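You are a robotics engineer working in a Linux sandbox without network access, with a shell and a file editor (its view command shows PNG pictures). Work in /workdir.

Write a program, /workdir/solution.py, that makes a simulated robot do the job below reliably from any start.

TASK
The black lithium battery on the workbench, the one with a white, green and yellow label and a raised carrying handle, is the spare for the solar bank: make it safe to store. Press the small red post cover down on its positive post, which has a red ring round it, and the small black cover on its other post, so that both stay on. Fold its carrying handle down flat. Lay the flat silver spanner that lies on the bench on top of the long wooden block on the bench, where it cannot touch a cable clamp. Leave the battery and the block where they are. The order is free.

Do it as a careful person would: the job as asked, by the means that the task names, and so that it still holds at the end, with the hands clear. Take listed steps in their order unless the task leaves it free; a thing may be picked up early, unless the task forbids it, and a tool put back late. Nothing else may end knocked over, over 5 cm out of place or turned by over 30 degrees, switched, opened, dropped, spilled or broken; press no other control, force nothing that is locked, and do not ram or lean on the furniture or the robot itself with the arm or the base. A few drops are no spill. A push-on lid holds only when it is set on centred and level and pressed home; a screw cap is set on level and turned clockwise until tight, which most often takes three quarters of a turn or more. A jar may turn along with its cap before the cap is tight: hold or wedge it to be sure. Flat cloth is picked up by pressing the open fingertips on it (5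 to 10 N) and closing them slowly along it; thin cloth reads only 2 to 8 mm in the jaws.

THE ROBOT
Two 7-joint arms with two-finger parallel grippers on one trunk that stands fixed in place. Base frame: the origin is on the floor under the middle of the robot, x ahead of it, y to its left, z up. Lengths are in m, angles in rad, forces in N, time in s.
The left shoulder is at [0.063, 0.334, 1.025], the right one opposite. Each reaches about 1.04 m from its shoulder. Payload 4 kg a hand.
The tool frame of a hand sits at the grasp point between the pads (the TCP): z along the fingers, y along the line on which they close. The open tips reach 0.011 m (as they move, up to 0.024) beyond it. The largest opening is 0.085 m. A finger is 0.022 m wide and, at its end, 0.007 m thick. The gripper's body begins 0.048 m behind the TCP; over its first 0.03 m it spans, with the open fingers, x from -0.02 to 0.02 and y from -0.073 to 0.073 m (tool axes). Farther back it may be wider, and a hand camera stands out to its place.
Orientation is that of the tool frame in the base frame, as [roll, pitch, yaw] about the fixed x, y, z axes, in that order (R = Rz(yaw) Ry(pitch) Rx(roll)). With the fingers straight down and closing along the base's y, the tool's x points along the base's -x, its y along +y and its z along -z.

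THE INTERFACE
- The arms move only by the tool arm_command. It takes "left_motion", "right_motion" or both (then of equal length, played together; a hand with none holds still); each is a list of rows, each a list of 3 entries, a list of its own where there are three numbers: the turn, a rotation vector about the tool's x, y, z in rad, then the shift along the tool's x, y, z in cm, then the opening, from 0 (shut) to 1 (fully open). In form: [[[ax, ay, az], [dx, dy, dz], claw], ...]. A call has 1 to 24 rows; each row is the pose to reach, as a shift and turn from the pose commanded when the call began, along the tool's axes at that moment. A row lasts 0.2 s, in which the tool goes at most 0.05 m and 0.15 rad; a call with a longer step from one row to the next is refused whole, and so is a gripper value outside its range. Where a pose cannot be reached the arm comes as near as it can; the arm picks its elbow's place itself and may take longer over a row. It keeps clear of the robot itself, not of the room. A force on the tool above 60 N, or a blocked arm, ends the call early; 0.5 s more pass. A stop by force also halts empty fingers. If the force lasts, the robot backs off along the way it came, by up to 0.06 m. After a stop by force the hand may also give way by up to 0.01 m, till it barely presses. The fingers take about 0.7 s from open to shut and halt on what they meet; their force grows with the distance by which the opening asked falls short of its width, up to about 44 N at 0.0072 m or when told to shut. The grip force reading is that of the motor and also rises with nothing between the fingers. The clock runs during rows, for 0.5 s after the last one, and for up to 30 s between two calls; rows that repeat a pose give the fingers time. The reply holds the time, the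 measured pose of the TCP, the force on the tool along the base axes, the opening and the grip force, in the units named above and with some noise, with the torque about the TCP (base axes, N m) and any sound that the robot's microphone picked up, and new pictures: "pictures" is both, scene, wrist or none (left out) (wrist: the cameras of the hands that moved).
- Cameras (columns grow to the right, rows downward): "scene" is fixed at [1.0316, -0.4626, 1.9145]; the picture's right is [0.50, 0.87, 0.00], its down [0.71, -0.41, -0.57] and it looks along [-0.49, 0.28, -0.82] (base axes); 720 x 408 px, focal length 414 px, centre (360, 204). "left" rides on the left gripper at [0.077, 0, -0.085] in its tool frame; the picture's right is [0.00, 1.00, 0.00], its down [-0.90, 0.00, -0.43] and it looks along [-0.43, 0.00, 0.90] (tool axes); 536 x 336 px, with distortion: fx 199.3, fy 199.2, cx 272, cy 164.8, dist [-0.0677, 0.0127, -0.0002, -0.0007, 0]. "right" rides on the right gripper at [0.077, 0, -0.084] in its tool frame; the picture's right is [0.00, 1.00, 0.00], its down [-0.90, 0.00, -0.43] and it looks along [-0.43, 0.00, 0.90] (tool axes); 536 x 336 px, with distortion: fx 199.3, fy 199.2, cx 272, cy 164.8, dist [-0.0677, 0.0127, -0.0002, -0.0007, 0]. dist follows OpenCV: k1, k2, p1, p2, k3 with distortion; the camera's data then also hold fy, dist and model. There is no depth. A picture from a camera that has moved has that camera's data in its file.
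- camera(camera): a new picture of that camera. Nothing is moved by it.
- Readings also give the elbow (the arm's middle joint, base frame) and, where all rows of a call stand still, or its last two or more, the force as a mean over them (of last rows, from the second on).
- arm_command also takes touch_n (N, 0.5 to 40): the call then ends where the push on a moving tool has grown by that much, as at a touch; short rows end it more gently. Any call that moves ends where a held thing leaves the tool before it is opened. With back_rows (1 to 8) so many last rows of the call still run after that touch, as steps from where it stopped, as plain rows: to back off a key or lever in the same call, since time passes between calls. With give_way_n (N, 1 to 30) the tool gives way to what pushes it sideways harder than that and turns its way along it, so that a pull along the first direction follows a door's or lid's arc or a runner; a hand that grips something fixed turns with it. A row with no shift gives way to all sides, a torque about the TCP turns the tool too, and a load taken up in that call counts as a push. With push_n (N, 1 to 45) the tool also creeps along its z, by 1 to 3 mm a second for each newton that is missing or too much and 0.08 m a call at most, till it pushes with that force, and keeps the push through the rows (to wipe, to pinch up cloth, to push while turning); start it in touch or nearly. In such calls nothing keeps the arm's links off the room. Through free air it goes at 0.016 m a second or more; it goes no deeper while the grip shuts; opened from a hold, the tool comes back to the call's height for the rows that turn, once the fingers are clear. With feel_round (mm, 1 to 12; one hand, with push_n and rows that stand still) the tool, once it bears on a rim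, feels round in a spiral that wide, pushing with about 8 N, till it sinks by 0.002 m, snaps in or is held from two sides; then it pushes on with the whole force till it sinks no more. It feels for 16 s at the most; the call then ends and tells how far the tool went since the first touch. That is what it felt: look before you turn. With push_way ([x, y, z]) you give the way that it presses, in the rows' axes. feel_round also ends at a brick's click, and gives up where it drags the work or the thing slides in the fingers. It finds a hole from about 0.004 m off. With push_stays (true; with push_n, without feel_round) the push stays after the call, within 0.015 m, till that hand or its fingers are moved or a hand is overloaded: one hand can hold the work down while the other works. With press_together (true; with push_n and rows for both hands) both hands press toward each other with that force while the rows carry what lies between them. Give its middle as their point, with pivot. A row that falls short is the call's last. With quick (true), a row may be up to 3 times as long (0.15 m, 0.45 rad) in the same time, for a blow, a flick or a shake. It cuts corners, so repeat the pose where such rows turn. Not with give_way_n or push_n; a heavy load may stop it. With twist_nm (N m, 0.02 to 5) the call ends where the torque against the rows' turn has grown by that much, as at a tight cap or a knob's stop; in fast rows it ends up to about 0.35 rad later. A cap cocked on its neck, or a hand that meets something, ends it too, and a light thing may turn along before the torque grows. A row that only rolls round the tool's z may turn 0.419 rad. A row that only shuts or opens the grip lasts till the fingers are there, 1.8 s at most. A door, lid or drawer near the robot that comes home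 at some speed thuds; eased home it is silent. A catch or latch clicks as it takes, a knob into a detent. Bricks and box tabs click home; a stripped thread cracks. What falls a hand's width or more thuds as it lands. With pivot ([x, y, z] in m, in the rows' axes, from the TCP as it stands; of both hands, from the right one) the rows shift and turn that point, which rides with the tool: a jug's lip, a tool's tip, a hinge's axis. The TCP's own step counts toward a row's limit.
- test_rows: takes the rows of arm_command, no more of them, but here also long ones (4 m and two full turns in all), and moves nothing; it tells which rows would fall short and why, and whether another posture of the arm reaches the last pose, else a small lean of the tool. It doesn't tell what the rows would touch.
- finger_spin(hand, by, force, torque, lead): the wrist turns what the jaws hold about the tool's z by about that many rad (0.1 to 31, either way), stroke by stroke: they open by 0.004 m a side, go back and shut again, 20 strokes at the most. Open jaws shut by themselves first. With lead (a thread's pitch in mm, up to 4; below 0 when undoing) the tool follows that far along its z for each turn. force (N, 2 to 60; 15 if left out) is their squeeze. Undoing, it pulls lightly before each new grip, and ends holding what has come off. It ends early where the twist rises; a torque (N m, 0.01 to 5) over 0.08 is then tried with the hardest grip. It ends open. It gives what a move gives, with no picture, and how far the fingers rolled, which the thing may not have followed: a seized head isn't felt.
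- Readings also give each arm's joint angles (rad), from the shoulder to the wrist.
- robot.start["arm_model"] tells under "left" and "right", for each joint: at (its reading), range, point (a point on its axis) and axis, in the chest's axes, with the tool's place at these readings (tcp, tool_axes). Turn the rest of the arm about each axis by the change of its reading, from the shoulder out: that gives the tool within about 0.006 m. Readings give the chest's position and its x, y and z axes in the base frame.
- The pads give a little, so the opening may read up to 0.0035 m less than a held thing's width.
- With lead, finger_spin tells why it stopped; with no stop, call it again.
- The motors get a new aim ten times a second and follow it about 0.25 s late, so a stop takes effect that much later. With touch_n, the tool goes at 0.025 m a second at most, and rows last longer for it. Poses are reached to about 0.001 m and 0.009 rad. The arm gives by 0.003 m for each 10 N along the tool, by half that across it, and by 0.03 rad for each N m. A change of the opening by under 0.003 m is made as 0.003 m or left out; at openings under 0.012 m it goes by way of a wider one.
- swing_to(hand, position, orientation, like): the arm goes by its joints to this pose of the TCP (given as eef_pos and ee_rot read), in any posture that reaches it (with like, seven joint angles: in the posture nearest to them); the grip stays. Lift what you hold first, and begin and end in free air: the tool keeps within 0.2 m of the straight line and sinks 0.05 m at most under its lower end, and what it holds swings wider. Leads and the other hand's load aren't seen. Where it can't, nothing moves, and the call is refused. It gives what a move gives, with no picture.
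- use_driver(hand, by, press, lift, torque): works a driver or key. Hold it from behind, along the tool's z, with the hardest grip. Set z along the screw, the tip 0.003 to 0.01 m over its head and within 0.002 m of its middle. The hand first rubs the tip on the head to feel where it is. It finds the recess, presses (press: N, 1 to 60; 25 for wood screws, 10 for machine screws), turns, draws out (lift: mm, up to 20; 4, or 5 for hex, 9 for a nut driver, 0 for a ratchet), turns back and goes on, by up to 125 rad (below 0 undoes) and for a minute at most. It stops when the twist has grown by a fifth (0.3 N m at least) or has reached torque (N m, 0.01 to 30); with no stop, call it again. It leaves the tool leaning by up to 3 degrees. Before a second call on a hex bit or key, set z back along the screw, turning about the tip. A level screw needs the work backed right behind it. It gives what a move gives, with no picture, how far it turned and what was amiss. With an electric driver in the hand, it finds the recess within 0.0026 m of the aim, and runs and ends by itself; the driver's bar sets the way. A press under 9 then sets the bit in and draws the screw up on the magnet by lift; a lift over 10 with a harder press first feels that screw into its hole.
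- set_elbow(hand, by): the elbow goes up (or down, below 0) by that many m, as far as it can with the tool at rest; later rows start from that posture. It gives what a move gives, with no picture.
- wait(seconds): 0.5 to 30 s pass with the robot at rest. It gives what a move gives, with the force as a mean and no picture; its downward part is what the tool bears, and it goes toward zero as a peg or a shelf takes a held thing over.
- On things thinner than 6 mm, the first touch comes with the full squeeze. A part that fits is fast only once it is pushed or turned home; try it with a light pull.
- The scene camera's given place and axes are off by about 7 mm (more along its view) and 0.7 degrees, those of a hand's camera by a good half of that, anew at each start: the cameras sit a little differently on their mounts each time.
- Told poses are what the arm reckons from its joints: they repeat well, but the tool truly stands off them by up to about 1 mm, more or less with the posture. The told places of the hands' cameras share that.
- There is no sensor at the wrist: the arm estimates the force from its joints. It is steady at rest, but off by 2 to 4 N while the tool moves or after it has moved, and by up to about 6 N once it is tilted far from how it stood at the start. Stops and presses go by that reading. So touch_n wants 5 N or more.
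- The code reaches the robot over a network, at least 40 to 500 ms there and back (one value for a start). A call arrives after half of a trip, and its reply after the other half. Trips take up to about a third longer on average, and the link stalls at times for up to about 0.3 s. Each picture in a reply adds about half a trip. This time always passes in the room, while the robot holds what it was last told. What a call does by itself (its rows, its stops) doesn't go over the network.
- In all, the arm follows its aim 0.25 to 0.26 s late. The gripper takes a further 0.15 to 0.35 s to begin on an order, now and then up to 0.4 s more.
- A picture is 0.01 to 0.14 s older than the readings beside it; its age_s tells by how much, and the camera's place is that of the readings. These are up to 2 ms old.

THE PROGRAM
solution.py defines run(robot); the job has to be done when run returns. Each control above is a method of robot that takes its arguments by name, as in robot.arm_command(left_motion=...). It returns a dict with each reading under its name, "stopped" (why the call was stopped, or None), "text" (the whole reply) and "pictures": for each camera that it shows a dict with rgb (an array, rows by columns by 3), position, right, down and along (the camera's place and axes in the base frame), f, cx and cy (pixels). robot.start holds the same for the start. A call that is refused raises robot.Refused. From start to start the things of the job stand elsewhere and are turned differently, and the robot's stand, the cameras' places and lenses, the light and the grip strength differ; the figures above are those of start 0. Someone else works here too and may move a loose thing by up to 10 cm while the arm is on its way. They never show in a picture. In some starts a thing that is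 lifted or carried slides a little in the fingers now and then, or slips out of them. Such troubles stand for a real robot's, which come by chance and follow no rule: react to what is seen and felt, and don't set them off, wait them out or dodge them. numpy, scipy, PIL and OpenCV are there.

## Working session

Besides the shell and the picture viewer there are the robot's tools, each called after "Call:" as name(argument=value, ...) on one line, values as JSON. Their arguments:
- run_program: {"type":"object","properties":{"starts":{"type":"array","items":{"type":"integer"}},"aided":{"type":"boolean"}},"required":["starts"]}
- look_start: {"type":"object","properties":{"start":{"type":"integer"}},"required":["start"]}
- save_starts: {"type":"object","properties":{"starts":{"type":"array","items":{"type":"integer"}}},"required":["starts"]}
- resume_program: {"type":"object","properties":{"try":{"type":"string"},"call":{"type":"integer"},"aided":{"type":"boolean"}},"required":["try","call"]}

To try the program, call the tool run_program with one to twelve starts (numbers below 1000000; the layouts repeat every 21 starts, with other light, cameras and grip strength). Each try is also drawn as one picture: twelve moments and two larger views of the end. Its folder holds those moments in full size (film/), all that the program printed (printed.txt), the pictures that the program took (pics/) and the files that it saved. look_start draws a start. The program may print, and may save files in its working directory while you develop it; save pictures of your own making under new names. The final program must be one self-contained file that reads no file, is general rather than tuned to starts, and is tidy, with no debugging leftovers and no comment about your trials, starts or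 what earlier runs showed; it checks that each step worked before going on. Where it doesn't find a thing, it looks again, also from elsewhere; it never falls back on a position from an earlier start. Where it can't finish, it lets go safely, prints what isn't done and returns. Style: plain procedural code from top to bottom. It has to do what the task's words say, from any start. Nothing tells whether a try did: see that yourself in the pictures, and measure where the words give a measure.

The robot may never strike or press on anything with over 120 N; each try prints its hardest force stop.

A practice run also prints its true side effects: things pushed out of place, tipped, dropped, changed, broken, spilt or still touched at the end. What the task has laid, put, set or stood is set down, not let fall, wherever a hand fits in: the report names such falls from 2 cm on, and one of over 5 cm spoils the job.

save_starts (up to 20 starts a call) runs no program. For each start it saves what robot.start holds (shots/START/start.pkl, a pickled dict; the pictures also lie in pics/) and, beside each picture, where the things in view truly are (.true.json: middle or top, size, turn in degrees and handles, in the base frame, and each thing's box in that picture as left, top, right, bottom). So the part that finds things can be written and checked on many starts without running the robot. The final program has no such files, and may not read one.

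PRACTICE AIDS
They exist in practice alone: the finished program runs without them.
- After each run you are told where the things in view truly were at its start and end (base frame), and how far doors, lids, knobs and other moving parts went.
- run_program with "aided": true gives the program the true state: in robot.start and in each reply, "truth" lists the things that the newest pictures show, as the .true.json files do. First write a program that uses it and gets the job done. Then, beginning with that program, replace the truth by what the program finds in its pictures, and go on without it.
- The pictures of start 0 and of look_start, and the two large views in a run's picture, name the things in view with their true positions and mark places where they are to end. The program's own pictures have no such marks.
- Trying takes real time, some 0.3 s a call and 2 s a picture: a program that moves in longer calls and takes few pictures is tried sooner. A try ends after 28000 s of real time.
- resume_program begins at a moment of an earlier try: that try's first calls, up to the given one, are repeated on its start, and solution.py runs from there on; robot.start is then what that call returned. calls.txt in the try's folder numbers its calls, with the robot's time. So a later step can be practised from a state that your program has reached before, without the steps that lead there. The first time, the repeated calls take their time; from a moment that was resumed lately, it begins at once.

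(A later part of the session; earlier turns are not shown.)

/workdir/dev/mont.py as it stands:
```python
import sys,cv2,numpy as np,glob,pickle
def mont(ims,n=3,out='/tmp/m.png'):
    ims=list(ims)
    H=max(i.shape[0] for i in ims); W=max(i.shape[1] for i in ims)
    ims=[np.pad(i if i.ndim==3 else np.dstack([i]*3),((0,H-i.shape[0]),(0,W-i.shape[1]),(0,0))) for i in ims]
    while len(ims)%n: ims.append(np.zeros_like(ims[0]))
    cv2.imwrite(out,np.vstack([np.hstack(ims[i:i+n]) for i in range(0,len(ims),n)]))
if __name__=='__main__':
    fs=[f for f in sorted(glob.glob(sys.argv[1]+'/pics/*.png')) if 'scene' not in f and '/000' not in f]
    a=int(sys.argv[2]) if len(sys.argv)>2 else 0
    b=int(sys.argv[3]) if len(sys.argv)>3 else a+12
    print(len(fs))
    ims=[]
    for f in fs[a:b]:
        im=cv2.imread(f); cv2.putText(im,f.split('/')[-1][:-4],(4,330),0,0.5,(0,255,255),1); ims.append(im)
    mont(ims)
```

Call:
run_program(starts=[21,22,23,24,25,26,27,28,29,30,31,32], aided=true)

```text
start 21: the program ran to its end; ended at 46 s after 22 calls; force stops 0; side effects: none; picture: runs/006_start21/film.png
truly, at the start (base frame, m): lithium battery middle [0.575, 0.011, 0.917], turned 4.0 degrees; handle of battery zero four two one middle [0.563, 0.01, 1.056], turned to 90.0 degrees (shut 0.0, open 92.0); spanner middle [0.567, -0.303, 0.823], turned 174.0 degrees; long wood block middle [0.571, -0.58, 0.839], turned 96.0 degrees; gauge button of battery zero four two one middle [0.622, 0.051, 1.012], slid to -0.0 (shut 0.0, open 0.002)
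truly, at the end (base frame, m): lithium battery middle [0.575, 0.011, 0.917], turned 4.0 degrees; handle of battery zero four two one middle [0.563, 0.01, 1.056], turned to 90.0 degrees (shut 0.0, open 92.0); spanner middle [0.567, -0.303, 0.823], turned 174.0 degrees; long wood block middle [0.571, -0.58, 0.839], turned 96.0 degrees
truly, parts that move: handle of battery zero four two one turns from 0 (shut) to 92 (open) degrees: 90 at the start, 90 to 90 on the way, 90 at the end; gauge button of battery zero four two one slides from 0 (shut) to 2 (open) mm: -0 at the start, -0 to -0 on the way, -0 at the end; wing nut of the left red link clamp turns from 0 (shut) to 180 (open) degrees: 0 at the start, 0 to 0 on the way, 0 at the end; multimeter dial turns from -50 (shut) to 50 (open) degrees: 0 at the start, 0 to 0 on the way, 0 at the end; wing nut of the left black link clamp turns from 0 (shut) to 180 (open) degrees: 0 at the start, 0 to 0 on the way, 0 at the end; wing nut of the black inverter clamp turns from 0 (shut) to 180 (open) degrees: 0 at the start, 0 to 0 on the way, 0 at the end; wing nut of the right red link clamp turns from 0 (shut) to 180 (open) degrees: -0 at the start, -0 to -0 on the way, -0 at the end

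start 22: the program ran to its end; ended at 49 s after 22 calls; force stops 0; side effects: none; picture: runs/006_start22/film.png
truly, at the start (base frame, m): lithium battery middle [0.592, 0.209, 0.917], turned 178.0 degrees; handle of battery zero four two one middle [0.604, 0.208, 1.056], turned to 90.0 degrees (shut 0.0, open 92.0); spanner middle [0.588, -0.203, 0.823], turned 6.0 degrees; long wood block middle [0.573, -0.419, 0.839], turned 7.0 degrees; gauge button of battery zero four two one middle [0.541, 0.175, 1.012], slid to -0.0 (shut 0.0, open 0.002)
truly, at the end (base frame, m): lithium battery middle [0.592, 0.209, 0.917], turned 178.0 degrees; handle of battery zero four two one middle [0.604, 0.208, 1.056], turned to 90.0 degrees (shut 0.0, open 92.0); spanner middle [0.588, -0.203, 0.823], turned 6.0 degrees; long wood block middle [0.573, -0.419, 0.839], turned 7.0 degrees; gauge button of battery zero four two one middle [0.541, 0.175, 1.012], slid to -0.0 (shut 0.0, open 0.002)
truly, parts that move: handle of battery zero four two one turns from 0 (shut) to 92 (open) degrees: 90 at the start, 90 to 90 on the way, 90 at the end; gauge button of battery zero four two one slides from 0 (shut) to 2 (open) mm: -0 at the start, -0 to -0 on the way, -0 at the end; wing nut of the left red link clamp turns from 0 (shut) to 180 (open) degrees: 0 at the start, 0 to 0 on the way, 0 at the end; multimeter dial turns from -50 (shut) to 50 (open) degrees: 0 at the start, 0 to 0 on the way, 0 at the end; wing nut of the left black link clamp turns from 0 (shut) to 180 (open) degrees: 0 at the start, 0 to 0 on the way, 0 at the end; wing nut of the black inverter clamp turns from 0 (shut) to 180 (open) degrees: 0 at the start, 0 to 0 on the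 way, 0 at the end

start 23: the program ran to its end; ended at 47 s after 22 calls; force stops 0; side effects: none; picture: runs/006_start23/film.png
truly, at the start (base frame, m): lithium battery middle [0.56, 0.15, 0.917], turned 180.0 degrees; handle of battery zero four two one middle [0.572, 0.15, 1.056], turned to 90.0 degrees (shut 0.0, open 92.0); spanner middle [0.481, -0.121, 0.823], turned -87.0 degrees; long wood block middle [0.624, -0.332, 0.839], turned -87.0 degrees; gauge button of battery zero four two one middle [0.51, 0.114, 1.012], slid to -0.0 (shut 0.0, open 0.002)
truly, at the end (base frame, m): lithium battery middle [0.56, 0.15, 0.917], turned 180.0 degrees; handle of battery zero four two one middle [0.572, 0.15, 1.056], turned to 90.0 degrees (shut 0.0, open 92.0); spanner middle [0.481, -0.121, 0.823], turned -87.0 degrees; long wood block middle [0.624, -0.332, 0.839], turned -87.0 degrees; black post cover middle [0.58, 0.45, 0.832], turned -90.0 degrees
truly, parts that move: handle of battery zero four two one turns from 0 (shut) to 92 (open) degrees: 90 at the start, 90 to 90 on the way, 90 at the end; gauge button of battery zero four two one slides from 0 (shut) to 2 (open) mm: -0 at the start, -0 to -0 on the way, -0 at the end; multimeter dial turns from -50 (shut) to 50 (open) degrees: 0 at the start, 0 to 0 on the way, 0 at the end; wing nut of the left red link clamp turns from 0 (shut) to 180 (open) degrees: 0 at the start, 0 to 0 on the way, 0 at the end; wing nut of the left black link clamp turns from 0 (shut) to 180 (open) degrees: 0 at the start, 0 to 0 on the way, 0 at the end; wing nut of the black inverter clamp turns from 0 (shut) to 180 (open) degrees: 0 at the start, 0 to 0 on the way, 0 at the end; wing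 nut of the right red link clamp turns from 0 (shut) to 180 (open) degrees: -0 at the start, -0 to -0 on the way, -0 at the end

start 24: the program ran to its end; ended at 45 s after 22 calls; force stops 0; side effects: none; picture: runs/006_start24/film.png
truly, at the start (base frame, m): lithium battery middle [0.56, 0.15, 0.917], turned 180.0 degrees; handle of battery zero four two one middle [0.572, 0.15, 1.056], turned to 90.0 degrees (shut 0.0, open 92.0); spanner middle [0.475, -0.198, 0.823], turned 97.0 degrees; long wood block middle [0.575, -0.482, 0.839], turned 117.0 degrees; gauge button of battery zero four two one middle [0.51, 0.114, 1.012], slid to -0.0 (shut 0.0, open 0.002)
truly, at the end (base frame, m): lithium battery middle [0.56, 0.15, 0.917], turned 180.0 degrees; handle of battery zero four two one middle [0.572, 0.15, 1.056], turned to 90.0 degrees (shut 0.0, open 92.0); spanner middle [0.475, -0.198, 0.823], turned 97.0 degrees; long wood block middle [0.575, -0.482, 0.839], turned 117.0 degrees; black post cover middle [0.58, 0.45, 0.832], turned -90.0 degrees
truly, parts that move: handle of battery zero four two one turns from 0 (shut) to 92 (open) degrees: 90 at the start, 90 to 90 on the way, 90 at the end; gauge button of battery zero four two one slides from 0 (shut) to 2 (open) mm: -0 at the start, -0 to -0 on the way, -0 at the end; multimeter dial turns from -50 (shut) to 50 (open) degrees: 0 at the start, 0 to 0 on the way, 0 at the end; wing nut of the left red link clamp turns from 0 (shut) to 180 (open) degrees: 0 at the start, 0 to 0 on the way, 0 at the end; wing nut of the left black link clamp turns from 0 (shut) to 180 (open) degrees: 0 at the start, 0 to 0 on the way, 0 at the end; wing nut of the black inverter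 clamp turns from 0 (shut) to 180 (open) degrees: 0 at the start, 0 to 0 on the way, 0 at the end; wing nut of the right red link clamp turns from 0 (shut) to 180 (open) degrees: -0 at the start, -0 to -0 on the way, -0 at the end

start 25: the program ran to its end; ended at 56 s after 22 calls; force stops 0; side effects: none; picture: runs/006_start25/film.png
truly, at the start (base frame, m): lithium battery middle [0.56, 0.15, 0.917], turned 180.0 degrees; handle of battery zero four two one middle [0.572, 0.15, 1.056], turned to 90.0 degrees (shut 0.0, open 92.0); spanner middle [0.524, -0.14, 0.823], turned -75.0 degrees; long wood block middle [0.589, -0.529, 0.839], turned 104.0 degrees; gauge button of battery zero four two one middle [0.51, 0.114, 1.012], slid to -0.0 (shut 0.0, open 0.002)
truly, at the end (base frame, m): lithium battery middle [0.56, 0.15, 0.917], turned 180.0 degrees; handle of battery zero four two one middle [0.572, 0.15, 1.056], turned to 90.0 degrees (shut 0.0, open 92.0); spanner middle [0.524, -0.14, 0.823], turned -75.0 degrees; long wood block middle [0.589, -0.529, 0.839], turned 104.0 degrees; black post cover middle [0.58, 0.45, 0.832], turned -90.0 degrees
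truly, parts that move: handle of battery zero four two one turns from 0 (shut) to 92 (open) degrees: 90 at the start, 90 to 90 on the way, 90 at the end; gauge button of battery zero four two one slides from 0 (shut) to 2 (open) mm: -0 at the start, -0 to -0 on the way, -0 at the end; multimeter dial turns from -50 (shut) to 50 (open) degrees: 0 at the start, 0 to 0 on the way, 0 at the end; wing nut of the left red link clamp turns from 0 (shut) to 180 (open) degrees: 0 at the start, 0 to 0 on the way, 0 at the end; wing nut of the left black link clamp turns from 0 (shut) to 180 (open) degrees: 0 at the start, 0 to 0 on the way, 0 at the end; wing nut of the black inverter clamp turns from 0 (shut) to 180 (open) degrees: 0 at the start, 0 to 0 on the way, 0 at the end; wing nut of the right red link clamp turns from 0 (shut) to 180 (open) degrees: -0 at the start, -0 to -0 on the way, -0 at the end

start 26: the program ran to its end; ended at 46 s after 22 calls; force stops 0; side effects: none; picture: runs/006_start26/film.png
truly, at the start (base frame, m): lithium battery middle [0.61, 0.15, 0.917], turned 180.0 degrees; handle of battery zero four two one middle [0.622, 0.15, 1.056], turned to 90.0 degrees (shut 0.0, open 92.0); spanner middle [0.553, -0.19, 0.823], turned 161.0 degrees; long wood block middle [0.632, -0.538, 0.839], turned -44.0 degrees; gauge button of battery zero four two one middle [0.56, 0.114, 1.012], slid to -0.0 (shut 0.0, open 0.002)
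truly, at the end (base frame, m): lithium battery middle [0.61, 0.15, 0.917], turned 180.0 degrees; handle of battery zero four two one middle [0.622, 0.15, 1.056], turned to 90.0 degrees (shut 0.0, open 92.0); spanner middle [0.553, -0.19, 0.823], turned 161.0 degrees; long wood block middle [0.632, -0.538, 0.839], turned -44.0 degrees
truly, parts that move: handle of battery zero four two one turns from 0 (shut) to 92 (open) degrees: 90 at the start, 90 to 90 on the way, 90 at the end; gauge button of battery zero four two one slides from 0 (shut) to 2 (open) mm: -0 at the start, -0 to -0 on the way, -0 at the end; wing nut of the left red link clamp turns from 0 (shut) to 180 (open) degrees: 0 at the start, 0 to 0 on the way, 0 at the end; multimeter dial turns from -50 (shut) to 50 (open) degrees: 0 at the start, 0 to 0 on the way, 0 at the end; wing nut of the left black link clamp turns from 0 (shut) to 180 (open) degrees: 0 at the start, 0 to 0 on the way, 0 at the end; wing nut of the black inverter clamp turns from 0 (shut) to 180 (open) degrees: 0 at the start, 0 to 0 on the way, 0 at the end

start 27: the program ran to its end; ended at 55 s after 22 calls; force stops 0; side effects: none; picture: runs/006_start27/film.png
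truly, at the start (base frame, m): lithium battery middle [0.57, 0.022, 0.917], turned 174.0 degrees; handle of battery zero four two one middle [0.582, 0.021, 1.056], turned to 90.0 degrees (shut 0.0, open 92.0); spanner middle [0.573, -0.319, 0.823], turned -4.0 degrees; long wood block middle [0.613, -0.619, 0.839], turned 10.0 degrees; gauge button of battery zero four two one middle [0.517, -0.009, 1.012], slid to -0.0 (shut 0.0, open 0.002)
truly, at the end (base frame, m): lithium battery middle [0.57, 0.022, 0.917], turned 174.0 degrees; handle of battery zero four two one middle [0.582, 0.021, 1.056], turned to 90.0 degrees (shut 0.0, open 92.0); spanner middle [0.573, -0.319, 0.823], turned -4.0 degrees; long wood block middle [0.613, -0.619, 0.839], turned 10.0 degrees
truly, parts that move: handle of battery zero four two one turns from 0 (shut) to 92 (open) degrees: 90 at the start, 90 to 90 on the way, 90 at the end; gauge button of battery zero four two one slides from 0 (shut) to 2 (open) mm: -0 at the start, -0 to -0 on the way, -0 at the end; wing nut of the left red link clamp turns from 0 (shut) to 180 (open) degrees: 0 at the start, 0 to 0 on the way, 0 at the end; multimeter dial turns from -50 (shut) to 50 (open) degrees: 0 at the start, 0 to 0 on the way, 0 at the end; wing nut of the left black link clamp turns from 0 (shut) to 180 (open) degrees: 0 at the start, 0 to 0 on the way, 0 at the end; wing nut of the black inverter clamp turns from 0 (shut) to 180 (open) degrees: 0 at the start, 0 to 0 on the way, 0 at the end; wing nut of the right red link clamp turns from 0 (shut) to 180 (open) degrees: -0 at the start, -0 to -0 on the way, -0 at the end

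start 28: the program ran to its end; ended at 47 s after 22 calls; force stops 0; side effects: none; picture: runs/006_start28/film.png
truly, at the start (base frame, m): lithium battery middle [0.478, 0.1, 0.917], turned 178.0 degrees; handle of battery zero four two one middle [0.49, 0.099, 1.056], turned to 90.0 degrees (shut 0.0, open 92.0); spanner middle [0.438, -0.331, 0.823], turned 84.0 degrees; long wood block middle [0.465, -0.548, 0.839], turned 50.0 degrees; gauge button of battery zero four two one middle [0.427, 0.066, 1.012], slid to -0.0 (shut 0.0, open 0.002)
truly, at the end (base frame, m): lithium battery middle [0.478, 0.1, 0.917], turned 178.0 degrees; handle of battery zero four two one middle [0.49, 0.099, 1.056], turned to 90.0 degrees (shut 0.0, open 92.0); spanner middle [0.438, -0.331, 0.823], turned 84.0 degrees; long wood block middle [0.465, -0.548, 0.839], turned 50.0 degrees; black post cover middle [0.53, 0.35, 0.832], turned -90.0 degrees
truly, parts that move: handle of battery zero four two one turns from 0 (shut) to 92 (open) degrees: 90 at the start, 90 to 90 on the way, 90 at the end; gauge button of battery zero four two one slides from 0 (shut) to 2 (open) mm: -0 at the start, -0 to -0 on the way, -0 at the end; multimeter dial turns from -50 (shut) to 50 (open) degrees: 0 at the start, 0 to 0 on the way, 0 at the end; wing nut of the left red link clamp turns from 0 (shut) to 180 (open) degrees: 0 at the start, 0 to 0 on the way, 0 at the end; wing nut of the left black link clamp turns from 0 (shut) to 180 (open) degrees: 0 at the start, 0 to 0 on the way, 0 at the end; wing nut of the black inverter clamp turns from 0 (shut) to 180 (open) degrees: 0 at the start, 0 to 0 on the way, 0 at the end; wing nut of the right red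 link clamp turns from 0 (shut) to 180 (open) degrees: -0 at the start, -0 to -0 on the way, -0 at the end; wing nut of the right black link clamp turns from 0 (shut) to 180 (open) degrees: -0 at the start, -0 to -0 on the way, -0 at the end

start 29: the program ran to its end; ended at 46 s after 22 calls; force stops 0; side effects: none; picture: runs/006_start29/film.png
truly, at the start (base frame, m): lithium battery middle [0.507, 0.137, 0.917], turned -176.0 degrees; handle of battery zero four two one middle [0.519, 0.138, 1.056], turned to 90.0 degrees (shut 0.0, open 92.0); spanner middle [0.591, -0.311, 0.823], turned 108.0 degrees; long wood block middle [0.454, -0.507, 0.839], turned 67.0 degrees; gauge button of battery zero four two one middle [0.46, 0.097, 1.012], slid to -0.0 (shut 0.0, open 0.002); red post cover middle [0.54, -0.12, 0.832], turned -90.0 degrees
truly, at the end (base frame, m): lithium battery middle [0.507, 0.137, 0.917], turned -176.0 degrees; handle of battery zero four two one middle [0.519, 0.138, 1.056], turned to 90.0 degrees (shut 0.0, open 92.0); spanner middle [0.591, -0.311, 0.823], turned 108.0 degrees; long wood block middle [0.454, -0.507, 0.839], turned 67.0 degrees; black post cover middle [0.53, 0.45, 0.832], turned -90.0 degrees
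truly, parts that move: handle of battery zero four two one turns from 0 (shut) to 92 (open) degrees: 90 at the start, 90 to 90 on the way, 90 at the end; gauge button of battery zero four two one slides from 0 (shut) to 2 (open) mm: -0 at the start, -0 to -0 on the way, -0 at the end; multimeter dial turns from -50 (shut) to 50 (open) degrees: 0 at the start, 0 to 0 on the way, 0 at the end; wing nut of the left red link clamp turns from 0 (shut) to 180 (open) degrees: 0 at the start, 0 to 0 on the way, 0 at the end; wing nut of the left black link clamp turns from 0 (shut) to 180 (open) degrees: 0 at the start, 0 to 0 on the way, 0 at the end; wing nut of the black inverter clamp turns from 0 (shut) to 180 (open) degrees: 0 at the start, 0 to 0 on the way, 0 at the end; wing nut of the right red link clamp turns from 0 (shut) to 180 (open) degrees: -0 at the start, -0 to -0 on the way, -0 at the end; wing nut of the right black link clamp turns from 0 (shut) to 180 (open) degrees: -0 at the start, -0 to -0 on the way, -0 at the end

start 30: the program ran to its end; ended at 53 s after 22 calls; force stops 0; side effects: none; picture: runs/006_start30/film.png
truly, at the start (base frame, m): lithium battery middle [0.499, 0.316, 0.917], turned 166.0 degrees; handle of battery zero four two one middle [0.511, 0.313, 1.056], turned to 90.0 degrees (shut 0.0, open 92.0); spanner middle [0.443, -0.134, 0.823], turned 147.0 degrees; long wood block middle [0.56, -0.438, 0.839], turned 98.0 degrees; gauge button of battery zero four two one middle [0.442, 0.293, 1.012], slid to -0.0 (shut 0.0, open 0.002); red post cover middle [0.54, -0.02, 0.832], turned -90.0 degrees
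truly, at the end (base frame, m): lithium battery middle [0.499, 0.316, 0.917], turned 166.0 degrees; handle of battery zero four two one middle [0.511, 0.313, 1.056], turned to 90.0 degrees (shut 0.0, open 92.0); spanner middle [0.443, -0.134, 0.823], turned 147.0 degrees; long wood block middle [0.56, -0.438, 0.839], turned 98.0 degrees; gauge button of battery zero four two one middle [0.442, 0.293, 1.012], slid to -0.0 (shut 0.0, open 0.002); black post cover middle [0.53, 0.55, 0.832], turned -90.0 degrees
truly, parts that move: handle of battery zero four two one turns from 0 (shut) to 92 (open) degrees: 90 at the start, 90 to 90 on the way, 90 at the end; gauge button of battery zero four two one slides from 0 (shut) to 2 (open) mm: -0 at the start, -0 to -0 on the way, -0 at the end; wing nut of the left red link clamp turns from 0 (shut) to 180 (open) degrees: 0 at the start, 0 to 0 on the way, 0 at the end; multimeter dial turns from -50 (shut) to 50 (open) degrees: 0 at the start, 0 to 0 on the way, 0 at the end; wing nut of the left black link clamp turns from 0 (shut) to 180 (open) degrees: 0 at the start, 0 to 0 on the way, 0 at the end; wing nut of the right red link clamp turns from 0 (shut) to 180 (open) degrees: -0 at the start, -0 to -0 on the way, -0 at the end; wing nut of the black inverter clamp turns from 0 (shut) to 180 (open) degrees: 0 at the start, 0 to 0 on the way, 0 at the end

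start 31: the program ran to its end; ended at 51 s after 22 calls; force stops 0; side effects: none; picture: runs/006_start31/film.png
truly, at the start (base frame, m): lithium battery middle [0.499, 0.102, 0.917], turned -176.0 degrees; handle of battery zero four two one middle [0.511, 0.102, 1.056], turned to 90.0 degrees (shut 0.0, open 92.0); spanner middle [0.568, -0.372, 0.823], turned -18.0 degrees; long wood block middle [0.548, -0.529, 0.839], turned 19.0 degrees; gauge button of battery zero four two one middle [0.451, 0.063, 1.012], slid to -0.0 (shut 0.0, open 0.002)
truly, at the end (base frame, m): lithium battery middle [0.499, 0.102, 0.917], turned -176.0 degrees; handle of battery zero four two one middle [0.511, 0.102, 1.056], turned to 90.0 degrees (shut 0.0, open 92.0); spanner middle [0.568, -0.372, 0.823], turned -18.0 degrees; long wood block middle [0.548, -0.529, 0.839], turned 19.0 degrees; black post cover middle [0.53, 0.35, 0.832], turned -90.0 degrees
truly, parts that move: handle of battery zero four two one turns from 0 (shut) to 92 (open) degrees: 90 at the start, 90 to 90 on the way, 90 at the end; gauge button of battery zero four two one slides from 0 (shut) to 2 (open) mm: -0 at the start, -0 to -0 on the way, -0 at the end; multimeter dial turns from -50 (shut) to 50 (open) degrees: 0 at the start, 0 to 0 on the way, 0 at the end; wing nut of the left red link clamp turns from 0 (shut) to 180 (open) degrees: 0 at the start, 0 to 0 on the way, 0 at the end; wing nut of the left black link clamp turns from 0 (shut) to 180 (open) degrees: 0 at the start, 0 to 0 on the way, 0 at the end; wing nut of the black inverter clamp turns from 0 (shut) to 180 (open) degrees: 0 at the start, 0 to 0 on the way, 0 at the end; wing nut of the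 right red link clamp turns from 0 (shut) to 180 (open) degrees: -0 at the start, -0 to -0 on the way, -0 at the end; wing nut of the right black link clamp turns from 0 (shut) to 180 (open) degrees: -0 at the start, -0 to -0 on the way, -0 at the end

start 32: the program ran to its end; ended at 45 s after 22 calls; force stops 0; side effects: none; picture: runs/006_start32/film.png
truly, at the start (base frame, m): lithium battery middle [0.59, 0.013, 0.917], turned 161.0 degrees; handle of battery zero four two one middle [0.601, 0.009, 1.056], turned to 90.0 degrees (shut 0.0, open 92.0); spanner middle [0.711, -0.311, 0.823], turned -88.0 degrees; long wood block middle [0.541, -0.4, 0.839], turned -101.0 degrees; gauge button of battery zero four two one middle [0.531, -0.005, 1.012], slid to -0.0 (shut 0.0, open 0.002)
truly, at the end (base frame, m): lithium battery middle [0.59, 0.013, 0.917], turned 161.0 degrees; handle of battery zero four two one middle [0.601, 0.009, 1.056], turned to 90.0 degrees (shut 0.0, open 92.0); spanner middle [0.711, -0.311, 0.823], turned -88.0 degrees; long wood block middle [0.541, -0.4, 0.839], turned -101.0 degrees
truly, parts that move: handle of battery zero four two one turns from 0 (shut) to 92 (open) degrees: 90 at the start, 90 to 90 on the way, 90 at the end; gauge button of battery zero four two one slides from 0 (shut) to 2 (open) mm: -0 at the start, -0 to -0 on the way, -0 at the end; wing nut of the left red link clamp turns from 0 (shut) to 180 (open) degrees: 0 at the start, 0 to 0 on the way, 0 at the end; multimeter dial turns from -50 (shut) to 50 (open) degrees: 0 at the start, 0 to 0 on the way, 0 at the end; wing nut of the left black link clamp turns from 0 (shut) to 180 (open) degrees: 0 at the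 start, 0 to 0 on the way, 0 at the end; wing nut of the black inverter clamp turns from 0 (shut) to 180 (open) degrees: 0 at the start, 0 to 0 on the way, 0 at the end; wing nut of the right red link clamp turns from 0 (shut) to 180 (open) degrees: -0 at the start, -0 to -0 on the way, -0 at the end
```

Call:
run_program(starts=[33,34,35,36,37,38,39,40,41], aided=true)

```text
start 33: the program ran to its end; ended at 45 s after 22 calls; force stops 0; side effects: none; picture: runs/007_start33/film.png
truly, at the start (base frame, m): lithium battery middle [0.364, 0.03, 0.917], turned -180.0 degrees; handle of battery zero four two one middle [0.376, 0.03, 1.056], turned to 90.0 degrees (shut 0.0, open 92.0); spanner middle [0.502, -0.529, 0.823], turned -111.0 degrees; long wood block middle [0.344, -0.653, 0.839], turned -60.0 degrees; gauge button of battery zero four two one middle [0.314, -0.006, 1.012], slid to -0.0 (shut 0.0, open 0.002); red post cover middle [0.44, -0.32, 0.832], turned -90.0 degrees
truly, at the end (base frame, m): lithium battery middle [0.364, 0.03, 0.917], turned -180.0 degrees; handle of battery zero four two one middle [0.376, 0.03, 1.056], turned to 90.0 degrees (shut 0.0, open 92.0); spanner middle [0.502, -0.529, 0.823], turned -111.0 degrees; long wood block middle [0.344, -0.653, 0.839], turned -60.0 degrees; red post cover middle [0.44, -0.32, 0.832], turned -90.0 degrees; black inverter clamp middle [0.59, -0.429, 0.827], turned -90.0 degrees; wing nut of the black inverter clamp middle [0.573, -0.4, 0.827], turned to 0.0 degrees (shut 0.0, open 180.0)
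truly, parts that move: handle of battery zero four two one turns from 0 (shut) to 92 (open) degrees: 90 at the start, 90 to 90 on the way, 90 at the end; gauge button of battery zero four two one slides from 0 (shut) to 2 (open) mm: -0 at the start, -0 to -0 on the way, -0 at the end; multimeter dial turns from -50 (shut) to 50 (open) degrees: 0 at the start, 0 to 0 on the way, 0 at the end; wing nut of the black inverter clamp turns from 0 (shut) to 180 (open) degrees: 0 at the start, 0 to 0 on the way, 0 at the end; wing nut of the right red link clamp turns from 0 (shut) to 180 (open) degrees: -0 at the start, -0 to -0 on the way, -0 at the end; wing nut of the left red link clamp turns from 0 (shut) to 180 (open) degrees: 0 at the start, 0 to 0 on the way, 0 at the end; wing nut of the left black link clamp turns from 0 (shut) to 180 (open) degrees: 0 at the start, 0 to 0 on the way, 0 at the end; wing nut of the right black link clamp turns from 0 (shut) to 180 (open) degrees: -0 at the start, -0 to -0 on the way, -0 at the end

start 34: the program ran to its end; ended at 46 s after 22 calls; force stops 0; side effects: none; picture: runs/007_start34/film.png
truly, at the start (base frame, m): lithium battery middle [0.517, 0.071, 0.917], turned -170.0 degrees; handle of battery zero four two one middle [0.529, 0.073, 1.056], turned to 90.0 degrees (shut 0.0, open 92.0); spanner middle [0.5, -0.235, 0.823], turned -118.0 degrees; long wood block middle [0.547, -0.565, 0.839], turned -96.0 degrees; gauge button of battery zero four two one middle [0.474, 0.027, 1.012], slid to -0.0 (shut 0.0, open 0.002)
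truly, at the end (base frame, m): lithium battery middle [0.517, 0.071, 0.917], turned -170.0 degrees; handle of battery zero four two one middle [0.529, 0.073, 1.056], turned to 90.0 degrees (shut 0.0, open 92.0); spanner middle [0.5, -0.235, 0.823], turned -118.0 degrees; long wood block middle [0.547, -0.565, 0.839], turned -96.0 degrees
truly, parts that move: handle of battery zero four two one turns from 0 (shut) to 92 (open) degrees: 90 at the start, 90 to 90 on the way, 90 at the end; gauge button of battery zero four two one slides from 0 (shut) to 2 (open) mm: -0 at the start, -0 to -0 on the way, -0 at the end; wing nut of the left red link clamp turns from 0 (shut) to 180 (open) degrees: 0 at the start, 0 to 0 on the way, 0 at the end; multimeter dial turns from -50 (shut) to 50 (open) degrees: 0 at the start, 0 to 0 on the way, 0 at the end; wing nut of the left black link clamp turns from 0 (shut) to 180 (open) degrees: 0 at the start, 0 to 0 on the way, 0 at the end; wing nut of the black inverter clamp turns from 0 (shut) to 180 (open) degrees: 0 at the start, 0 to 0 on the way, 0 at the end; wing nut of the right red link clamp turns from 0 (shut) to 180 (open) degrees: -0 at the start, -0 to -0 on the way, -0 at the end; wing nut of the right black link clamp turns from 0 (shut) to 180 (open) degrees: -0 at the start, -0 to -0 on the way, -0 at the end

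start 35: the program ran to its end; ended at 43 s after 22 calls; force stops 0; side effects: none; picture: runs/007_start35/film.png
truly, at the start (base frame, m): lithium battery middle [0.481, 0.087, 0.917], turned -157.0 degrees; handle of battery zero four two one middle [0.492, 0.092, 1.056], turned to 90.0 degrees (shut 0.0, open 92.0); spanner middle [0.519, -0.466, 0.823], turned 3.0 degrees; long wood block middle [0.485, -0.646, 0.839], turned 91.0 degrees; gauge button of battery zero four two one middle [0.45, 0.034, 1.012], slid to -0.0 (shut 0.0, open 0.002)
truly, at the end (base frame, m): lithium battery middle [0.481, 0.087, 0.917], turned -157.0 degrees; handle of battery zero four two one middle [0.492, 0.092, 1.056], turned to 90.0 degrees (shut 0.0, open 92.0); spanner middle [0.519, -0.466, 0.823], turned 3.0 degrees; long wood block middle [0.485, -0.646, 0.839], turned 91.0 degrees; black post cover middle [0.53, 0.35, 0.832], turned -90.0 degrees
truly, parts that move: handle of battery zero four two one turns from 0 (shut) to 92 (open) degrees: 90 at the start, 90 to 90 on the way, 90 at the end; gauge button of battery zero four two one slides from 0 (shut) to 2 (open) mm: -0 at the start, -0 to -0 on the way, -0 at the end; multimeter dial turns from -50 (shut) to 50 (open) degrees: 0 at the start, 0 to 0 on the way, 0 at the end; wing nut of the left red link clamp turns from 0 (shut) to 180 (open) degrees: 0 at the start, 0 to 0 on the way, 0 at the end; wing nut of the left black link clamp turns from 0 (shut) to 180 (open) degrees: 0 at the start, 0 to 0 on the way, 0 at the end; wing nut of the black inverter clamp turns from 0 (shut) to 180 (open) degrees: 0 at the start, 0 to 0 on the way, 0 at the end; wing nut of the right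 red link clamp turns from 0 (shut) to 180 (open) degrees: -0 at the start, -0 to -0 on the way, -0 at the end; wing nut of the right black link clamp turns from 0 (shut) to 180 (open) degrees: -0 at the start, -0 to -0 on the way, -0 at the end

start 36: the program ran to its end; ended at 43 s after 22 calls; force stops 0; side effects: none; picture: runs/007_start36/film.png
truly, at the start (base frame, m): lithium battery middle [0.56, 0.1, 0.917], turned 180.0 degrees; handle of battery zero four two one middle [0.572, 0.1, 1.056], turned to 90.0 degrees (shut 0.0, open 92.0); spanner middle [0.521, -0.278, 0.823], turned -87.0 degrees; long wood block middle [0.618, -0.543, 0.839], turned 9.0 degrees; gauge button of battery zero four two one middle [0.51, 0.064, 1.012], slid to -0.0 (shut 0.0, open 0.002)
truly, at the end (base frame, m): lithium battery middle [0.56, 0.1, 0.917], turned 180.0 degrees; handle of battery zero four two one middle [0.572, 0.1, 1.056], turned to 90.0 degrees (shut 0.0, open 92.0); spanner middle [0.521, -0.278, 0.823], turned -87.0 degrees; long wood block middle [0.618, -0.543, 0.839], turned 9.0 degrees; black post cover middle [0.58, 0.4, 0.832], turned -90.0 degrees
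truly, parts that move: handle of battery zero four two one turns from 0 (shut) to 92 (open) degrees: 90 at the start, 90 to 90 on the way, 90 at the end; gauge button of battery zero four two one slides from 0 (shut) to 2 (open) mm: -0 at the start, -0 to -0 on the way, -0 at the end; multimeter dial turns from -50 (shut) to 50 (open) degrees: 0 at the start, 0 to 0 on the way, 0 at the end; wing nut of the left red link clamp turns from 0 (shut) to 180 (open) degrees: 0 at the start, 0 to 0 on the way, 0 at the end; wing nut of the left black link clamp turns from 0 (shut) to 180 (open) degrees: 0 at the start, 0 to 0 on the way, 0 at the end; wing nut of the black inverter clamp turns from 0 (shut) to 180 (open) degrees: 0 at the start, 0 to 0 on the way, 0 at the end; wing nut of the right red link clamp turns from 0 (shut) to 180 (open) degrees: -0 at the start, -0 to -0 on the way, -0 at the end; wing nut of the right black link clamp turns from 0 (shut) to 180 (open) degrees: -0 at the start, -0 to -0 on the way, -0 at the end

start 37: the program ran to its end; ended at 46 s after 22 calls; force stops 0; side effects: none; picture: runs/007_start37/film.png
truly, at the start (base frame, m): lithium battery middle [0.56, 0.15, 0.917], turned 180.0 degrees; handle of battery zero four two one middle [0.572, 0.15, 1.056], turned to 90.0 degrees (shut 0.0, open 92.0); spanner middle [0.502, -0.21, 0.823], turned -144.0 degrees; long wood block middle [0.604, -0.537, 0.839], turned -10.0 degrees; gauge button of battery zero four two one middle [0.51, 0.114, 1.012], slid to -0.0 (shut 0.0, open 0.002)
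truly, at the end (base frame, m): lithium battery middle [0.56, 0.15, 0.917], turned 180.0 degrees; handle of battery zero four two one middle [0.572, 0.15, 1.056], turned to 90.0 degrees (shut 0.0, open 92.0); spanner middle [0.502, -0.21, 0.823], turned -144.0 degrees; long wood block middle [0.604, -0.537, 0.839], turned -10.0 degrees; black post cover middle [0.58, 0.45, 0.832], turned -90.0 degrees
truly, parts that move: handle of battery zero four two one turns from 0 (shut) to 92 (open) degrees: 90 at the start, 90 to 90 on the way, 90 at the end; gauge button of battery zero four two one slides from 0 (shut) to 2 (open) mm: -0 at the start, -0 to -0 on the way, -0 at the end; multimeter dial turns from -50 (shut) to 50 (open) degrees: 0 at the start, 0 to 0 on the way, 0 at the end; wing nut of the left red link clamp turns from 0 (shut) to 180 (open) degrees: 0 at the start, 0 to 0 on the way, 0 at the end; wing nut of the left black link clamp turns from 0 (shut) to 180 (open) degrees: 0 at the start, 0 to 0 on the way, 0 at the end; wing nut of the black inverter clamp turns from 0 (shut) to 180 (open) degrees: 0 at the start, 0 to 0 on the way, 0 at the end; wing nut of the right red link clamp turns from 0 (shut) to 180 (open) degrees: -0 at the start, -0 to -0 on the way, -0 at the end

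start 38: the program ran to its end; ended at 53 s after 22 calls; force stops 0; side effects: none; picture: runs/007_start38/film.png
truly, at the start (base frame, m): lithium battery middle [0.429, 0.347, 0.917], turned -11.0 degrees; handle of battery zero four two one middle [0.417, 0.349, 1.056], turned to 90.0 degrees (shut 0.0, open 92.0); spanner middle [0.385, 0.029, 0.823], turned -96.0 degrees; long wood block middle [0.57, -0.294, 0.839], turned -15.0 degrees; gauge button of battery zero four two one middle [0.485, 0.373, 1.012], slid to -0.0 (shut 0.0, open 0.002)
truly, at the end (base frame, m): lithium battery middle [0.429, 0.347, 0.917], turned -11.0 degrees; handle of battery zero four two one middle [0.417, 0.349, 1.056], turned to 90.0 degrees (shut 0.0, open 92.0); spanner middle [0.385, 0.029, 0.823], turned -96.0 degrees; long wood block middle [0.57, -0.294, 0.839], turned -15.0 degrees; gauge button of battery zero four two one middle [0.485, 0.373, 1.012], slid to -0.0 (shut 0.0, open 0.002); black post cover middle [0.48, 0.7, 0.832], turned -90.0 degrees; wing nut of the left red link clamp middle [0.598, 0.67, 0.827], turned to 0.0 degrees (shut 0.0, open 180.0); left red link clamp middle [0.615, 0.641, 0.827], turned -90.0 degrees
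truly, parts that move: handle of battery zero four two one turns from 0 (shut) to 92 (open) degrees: 90 at the start, 90 to 90 on the way, 90 at the end; gauge button of battery zero four two one slides from 0 (shut) to 2 (open) mm: -0 at the start, -0 to -0 on the way, -0 at the end; multimeter dial turns from -50 (shut) to 50 (open) degrees: 0 at the start, 0 to 0 on the way, 0 at the end; wing nut of the left red link clamp turns from 0 (shut) to 180 (open) degrees: 0 at the start, 0 to 0 on the way, 0 at the end; wing nut of the left black link clamp turns from 0 (shut) to 180 (open) degrees: 0 at the start, 0 to 0 on the way, 0 at the end; wing nut of the right red link clamp turns from 0 (shut) to 180 (open) degrees: -0 at the start, -0 to -0 on the way, -0 at the end; wing nut of the black inverter clamp turns from 0 (shut) to 180 (open) degrees: 0 at the start, 0 to 0 on the way, 0 at the end; wing nut of the right black link clamp turns from 0 (shut) to 180 (open) degrees: -0 at the start, -0 to -0 on the way, -0 at the end

start 39: the program ran to its end; ended at 48 s after 22 calls; force stops 0; side effects: none; picture: runs/007_start39/film.png
truly, at the start (base frame, m): lithium battery middle [0.591, 0.165, 0.917], turned 159.0 degrees; handle of battery zero four two one middle [0.602, 0.16, 1.056], turned to 90.0 degrees (shut 0.0, open 92.0); spanner middle [0.668, -0.197, 0.823], turned -174.0 degrees; long wood block middle [0.562, -0.364, 0.839], turned -136.0 degrees; gauge button of battery zero four two one middle [0.532, 0.149, 1.012], slid to -0.0 (shut 0.0, open 0.002)
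truly, at the end (base frame, m): lithium battery middle [0.591, 0.165, 0.917], turned 159.0 degrees; handle of battery zero four two one middle [0.602, 0.16, 1.056], turned to 90.0 degrees (shut 0.0, open 92.0); spanner middle [0.668, -0.197, 0.823], turned -174.0 degrees; long wood block middle [0.562, -0.364, 0.839], turned -136.0 degrees
truly, parts that move: handle of battery zero four two one turns from 0 (shut) to 92 (open) degrees: 90 at the start, 90 to 90 on the way, 90 at the end; gauge button of battery zero four two one slides from 0 (shut) to 2 (open) mm: -0 at the start, -0 to -0 on the way, -0 at the end; wing nut of the left red link clamp turns from 0 (shut) to 180 (open) degrees: 0 at the start, 0 to 0 on the way, 0 at the end; multimeter dial turns from -50 (shut) to 50 (open) degrees: 0 at the start, 0 to 0 on the way, 0 at the end; wing nut of the left black link clamp turns from 0 (shut) to 180 (open) degrees: 0 at the start, 0 to 0 on the way, 0 at the end; wing nut of the black inverter clamp turns from 0 (shut) to 180 (open) degrees: 0 at the start, 0 to 0 on the way, 0 at the end

start 40: the program ran to its end; ended at 46 s after 22 calls; force stops 0; side effects: none; picture: runs/007_start40/film.png
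truly, at the start (base frame, m): lithium battery middle [0.49, 0.192, 0.917], turned -163.0 degrees; handle of battery zero four two one middle [0.502, 0.195, 1.056], turned to 90.0 degrees (shut 0.0, open 92.0); spanner middle [0.542, -0.262, 0.823], turned 158.0 degrees; long wood block middle [0.506, -0.533, 0.839], turned -143.0 degrees; gauge button of battery zero four two one middle [0.453, 0.143, 1.012], slid to -0.0 (shut 0.0, open 0.002); red post cover middle [0.54, -0.12, 0.832], turned -90.0 degrees
truly, at the end (base frame, m): lithium battery middle [0.49, 0.192, 0.917], turned -163.0 degrees; handle of battery zero four two one middle [0.502, 0.195, 1.056], turned to 90.0 degrees (shut 0.0, open 92.0); spanner middle [0.542, -0.262, 0.823], turned 158.0 degrees; long wood block middle [0.506, -0.533, 0.839], turned -143.0 degrees; black post cover middle [0.53, 0.45, 0.832], turned -90.0 degrees
truly, parts that move: handle of battery zero four two one turns from 0 (shut) to 92 (open) degrees: 90 at the start, 90 to 90 on the way, 90 at the end; gauge button of battery zero four two one slides from 0 (shut) to 2 (open) mm: -0 at the start, -0 to -0 on the way, -0 at the end; multimeter dial turns from -50 (shut) to 50 (open) degrees: 0 at the start, 0 to 0 on the way, 0 at the end; wing nut of the left red link clamp turns from 0 (shut) to 180 (open) degrees: 0 at the start, 0 to 0 on the way, 0 at the end; wing nut of the left black link clamp turns from 0 (shut) to 180 (open) degrees: 0 at the start, 0 to 0 on the way, 0 at the end; wing nut of the black inverter clamp turns from 0 (shut) to 180 (open) degrees: 0 at the start, 0 to 0 on the way, 0 at the end; wing nut of the right red link clamp turns from 0 (shut) to 180 (open) degrees: -0 at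 the start, -0 to -0 on the way, -0 at the end; wing nut of the right black link clamp turns from 0 (shut) to 180 (open) degrees: -0 at the start, -0 to -0 on the way, -0 at the end

start 41: the program ran to its end; ended at 45 s after 22 calls; force stops 0; side effects: none; picture: runs/007_start41/film.png
truly, at the start (base frame, m): lithium battery middle [0.56, 0.1, 0.917], turned 180.0 degrees; handle of battery zero four two one middle [0.572, 0.1, 1.056], turned to 90.0 degrees (shut 0.0, open 92.0); spanner middle [0.565, -0.242, 0.823], turned 9.0 degrees; long wood block middle [0.506, -0.428, 0.839], turned 179.0 degrees; gauge button of battery zero four two one middle [0.51, 0.064, 1.012], slid to -0.0 (shut 0.0, open 0.002)
truly, at the end (base frame, m): lithium battery middle [0.56, 0.1, 0.917], turned 180.0 degrees; handle of battery zero four two one middle [0.572, 0.1, 1.056], turned to 90.0 degrees (shut 0.0, open 92.0); spanner middle [0.565, -0.242, 0.823], turned 9.0 degrees; long wood block middle [0.506, -0.428, 0.839], turned 179.0 degrees; black post cover middle [0.58, 0.4, 0.832], turned -90.0 degrees
truly, parts that move: handle of battery zero four two one turns from 0 (shut) to 92 (open) degrees: 90 at the start, 90 to 90 on the way, 90 at the end; gauge button of battery zero four two one slides from 0 (shut) to 2 (open) mm: -0 at the start, -0 to -0 on the way, -0 at the end; multimeter dial turns from -50 (shut) to 50 (open) degrees: 0 at the start, 0 to 0 on the way, 0 at the end; wing nut of the left red link clamp turns from 0 (shut) to 180 (open) degrees: 0 at the start, 0 to 0 on the way, 0 at the end; wing nut of the left black link clamp turns from 0 (shut) to 180 (open) degrees: 0 at the start, 0 to 0 on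 the way, 0 at the end; wing nut of the black inverter clamp turns from 0 (shut) to 180 (open) degrees: 0 at the start, 0 to 0 on the way, 0 at the end; wing nut of the right red link clamp turns from 0 (shut) to 180 (open) degrees: -0 at the start, -0 to -0 on the way, -0 at the end; wing nut of the right black link clamp turns from 0 (shut) to 180 (open) degrees: -0 at the start, -0 to -0 on the way, -0 at the end
```

```bash
cd /workdir; cat > dev/vis.py <<'EOF'
import cv2
import numpy as np
from scipy.optimize import least_squares
from scipy.spatial.transform import Rotation as Rot

MOUNT = {"left": np.zeros(6), "right": np.zeros(6)}


def make_view(hand, picture, readings):
    view = dict(picture, hand=hand, tcp=np.array(readings[hand + "_eef_pos"], float),
                tool=Rot.from_euler("xyz", readings[hand + "_ee_rot"]).as_matrix(), opening=readings[hand + "_opening"])
    view["told"] = Rot.from_matrix(np.column_stack([picture[k] for k in ("right", "down", "along")])).as_matrix()
    view["K"] = np.array([[picture["f"], 0, picture["cx"]], [0, picture.get("fy", picture["f"]), picture["cy"]], [0, 0, 1.0]])
    view["dist"] = np.array(picture.get("dist", np.zeros(5)), float)
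    return view


def camera_pose(view, mount=None):
    mount = MOUNT[view["hand"]] if mount is None else mount
    return view["position"] + view["told"] @ mount[:3], view["told"] @ Rot.from_rotvec(mount[3:]).as_matrix()


def project(view, points):
    origin, axes = camera_pose(view)
    q = (np.asarray(points, float) - origin) @ axes
    depth = np.maximum(q[..., 2], 1e-3)
    x, y = np.clip(q[..., 0] / depth, -3, 3), np.clip(q[..., 1] / depth, -3, 3)
    k1, k2, p1, p2, k3 = view["dist"]
    r2 = x * x + y * y
    gain = 1 + r2 * (k1 + r2 * (k2 + r2 * k3))
    u = x * gain + 2 * p1 * x * y + p2 * (r2 + 2 * x * x)
    v = y * gain + p1 * (r2 + 2 * y * y) + 2 * p2 * x * y
    K = view["K"]
    return np.stack([K[0, 0] * u + K[0, 2], K[1, 1] * v + K[1, 2]], -1) - 0.5


def lens_rays(view, pixels):
    pixels = np.asarray(pixels, float).reshape(-1, 1, 2) + 0.5
    flat = cv2.undistortPointsIter(pixels, view["K"], view["dist"], None, None, (cv2.TERM_CRITERIA_COUNT, 20, 0))[:, 0]
    return np.column_stack([flat, np.ones(len(flat))])


def on_plane(view, rays, z, mount=None):
    origin, axes = camera_pose(view, mount)
    d = rays @ axes.T
    return origin + d * ((z - origin[2]) / d[:, 2])[:, None]


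def free_pixels(view):
    half = view["opening"] / 2
    tip = 0.026 - 0.012 * (view["opening"] / 0.085) ** 2
    mask = np.full(view["rgb"].shape[:2], 255, np.uint8)
    for side in (-1, 1):
        finger = [(x, side * y, z) for x in (-0.013, 0.013) for y in (half - 0.002, half + 0.016) for z in (tip, tip - 0.05)]
        links = [(x, side * y, z) for x in (-0.021, 0.021) for y, z in
                 ((half - 0.002, tip - 0.04), (half + 0.034, tip - 0.035), (0.078, -0.075), (0.0, -0.075))]
        for part in (finger, links):
            outline = project(view, view["tcp"] + np.array(part) @ view["tool"].T)
            cv2.fillConvexPoly(mask, cv2.convexHull(np.round(outline).astype(np.int32)), 0)
    mask[int(project(view, view["tcp"] + view["tool"] @ [0.0, 0, -0.045])[1]):] = 0
    return mask


def grid(centre, size, step, z, yaw=0.0):
    a = (np.arange(int(round(size[0] / step)) + 1) * step - size[0] / 2)[:, None, None]
    b = (np.arange(int(round(size[1] / step)) + 1) * step - size[1] / 2)[None, :, None]
    c, s = np.cos(yaw), np.sin(yaw)
    return np.array([centre[0], centre[1], z]) + a * np.array([c, s, 0]) + b * np.array([-s, c, 0])


def sample(view, points, image=None):
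    pixels = project(view, points).astype(np.float32)
    image = view["rgb"].astype(np.float32) if image is None else image
    return (cv2.remap(image, pixels, None, cv2.INTER_LINEAR, borderMode=cv2.BORDER_REPLICATE),
            cv2.remap(free_pixels(view), pixels, None, cv2.INTER_LINEAR) == 255)
EOF
cat > dev/data.py <<'EOF'
import pickle,glob,sys,numpy as np
sys.path.insert(0,'/workdir/dev')
from mont import mont
def load(d, make_view):
    L=pickle.load(open(d+'/log.pkl','rb'))
    V=[];T={}
    for e in L:
        r=e['r']
        for t in r.get('truth') or []: T.setdefault(t['name'],t)
        if e['tag']=='start':
            if 'pictures' in r:
                for h in ('left','right'):
                    v=make_view(h,r['pictures'][h],r); v['tag']='start'; V.append(v)
        elif e['hand'] in ('left','right'):
            v=make_view(e['hand'],r['pictures'][e['hand']],r); v['tag']=e['tag']; V.append(v)
    return V,T
SURV=sorted(glob.glob('/workdir/runs/006_*')+glob.glob('/workdir/runs/007_*'))
def flip(im):
    im=np.clip(im,0,255).astype(np.uint8)
    return np.ascontiguousarray(im[::-1,::-1,::-1] if im.ndim==3 else im[::-1,::-1])
EOF
cat > dev/t1.py <<'EOF'
from data import *
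from vis import *
ims=[]
for d in SURV[:21]:
    V,T=load(d,make_view)
    v=V[2+5+2]
    ims.append(v['rgb'][:200,:,::-1].copy())
mont(ims,3)
EOF
cd dev; python3 t1.py
```

```text
(no output)
```

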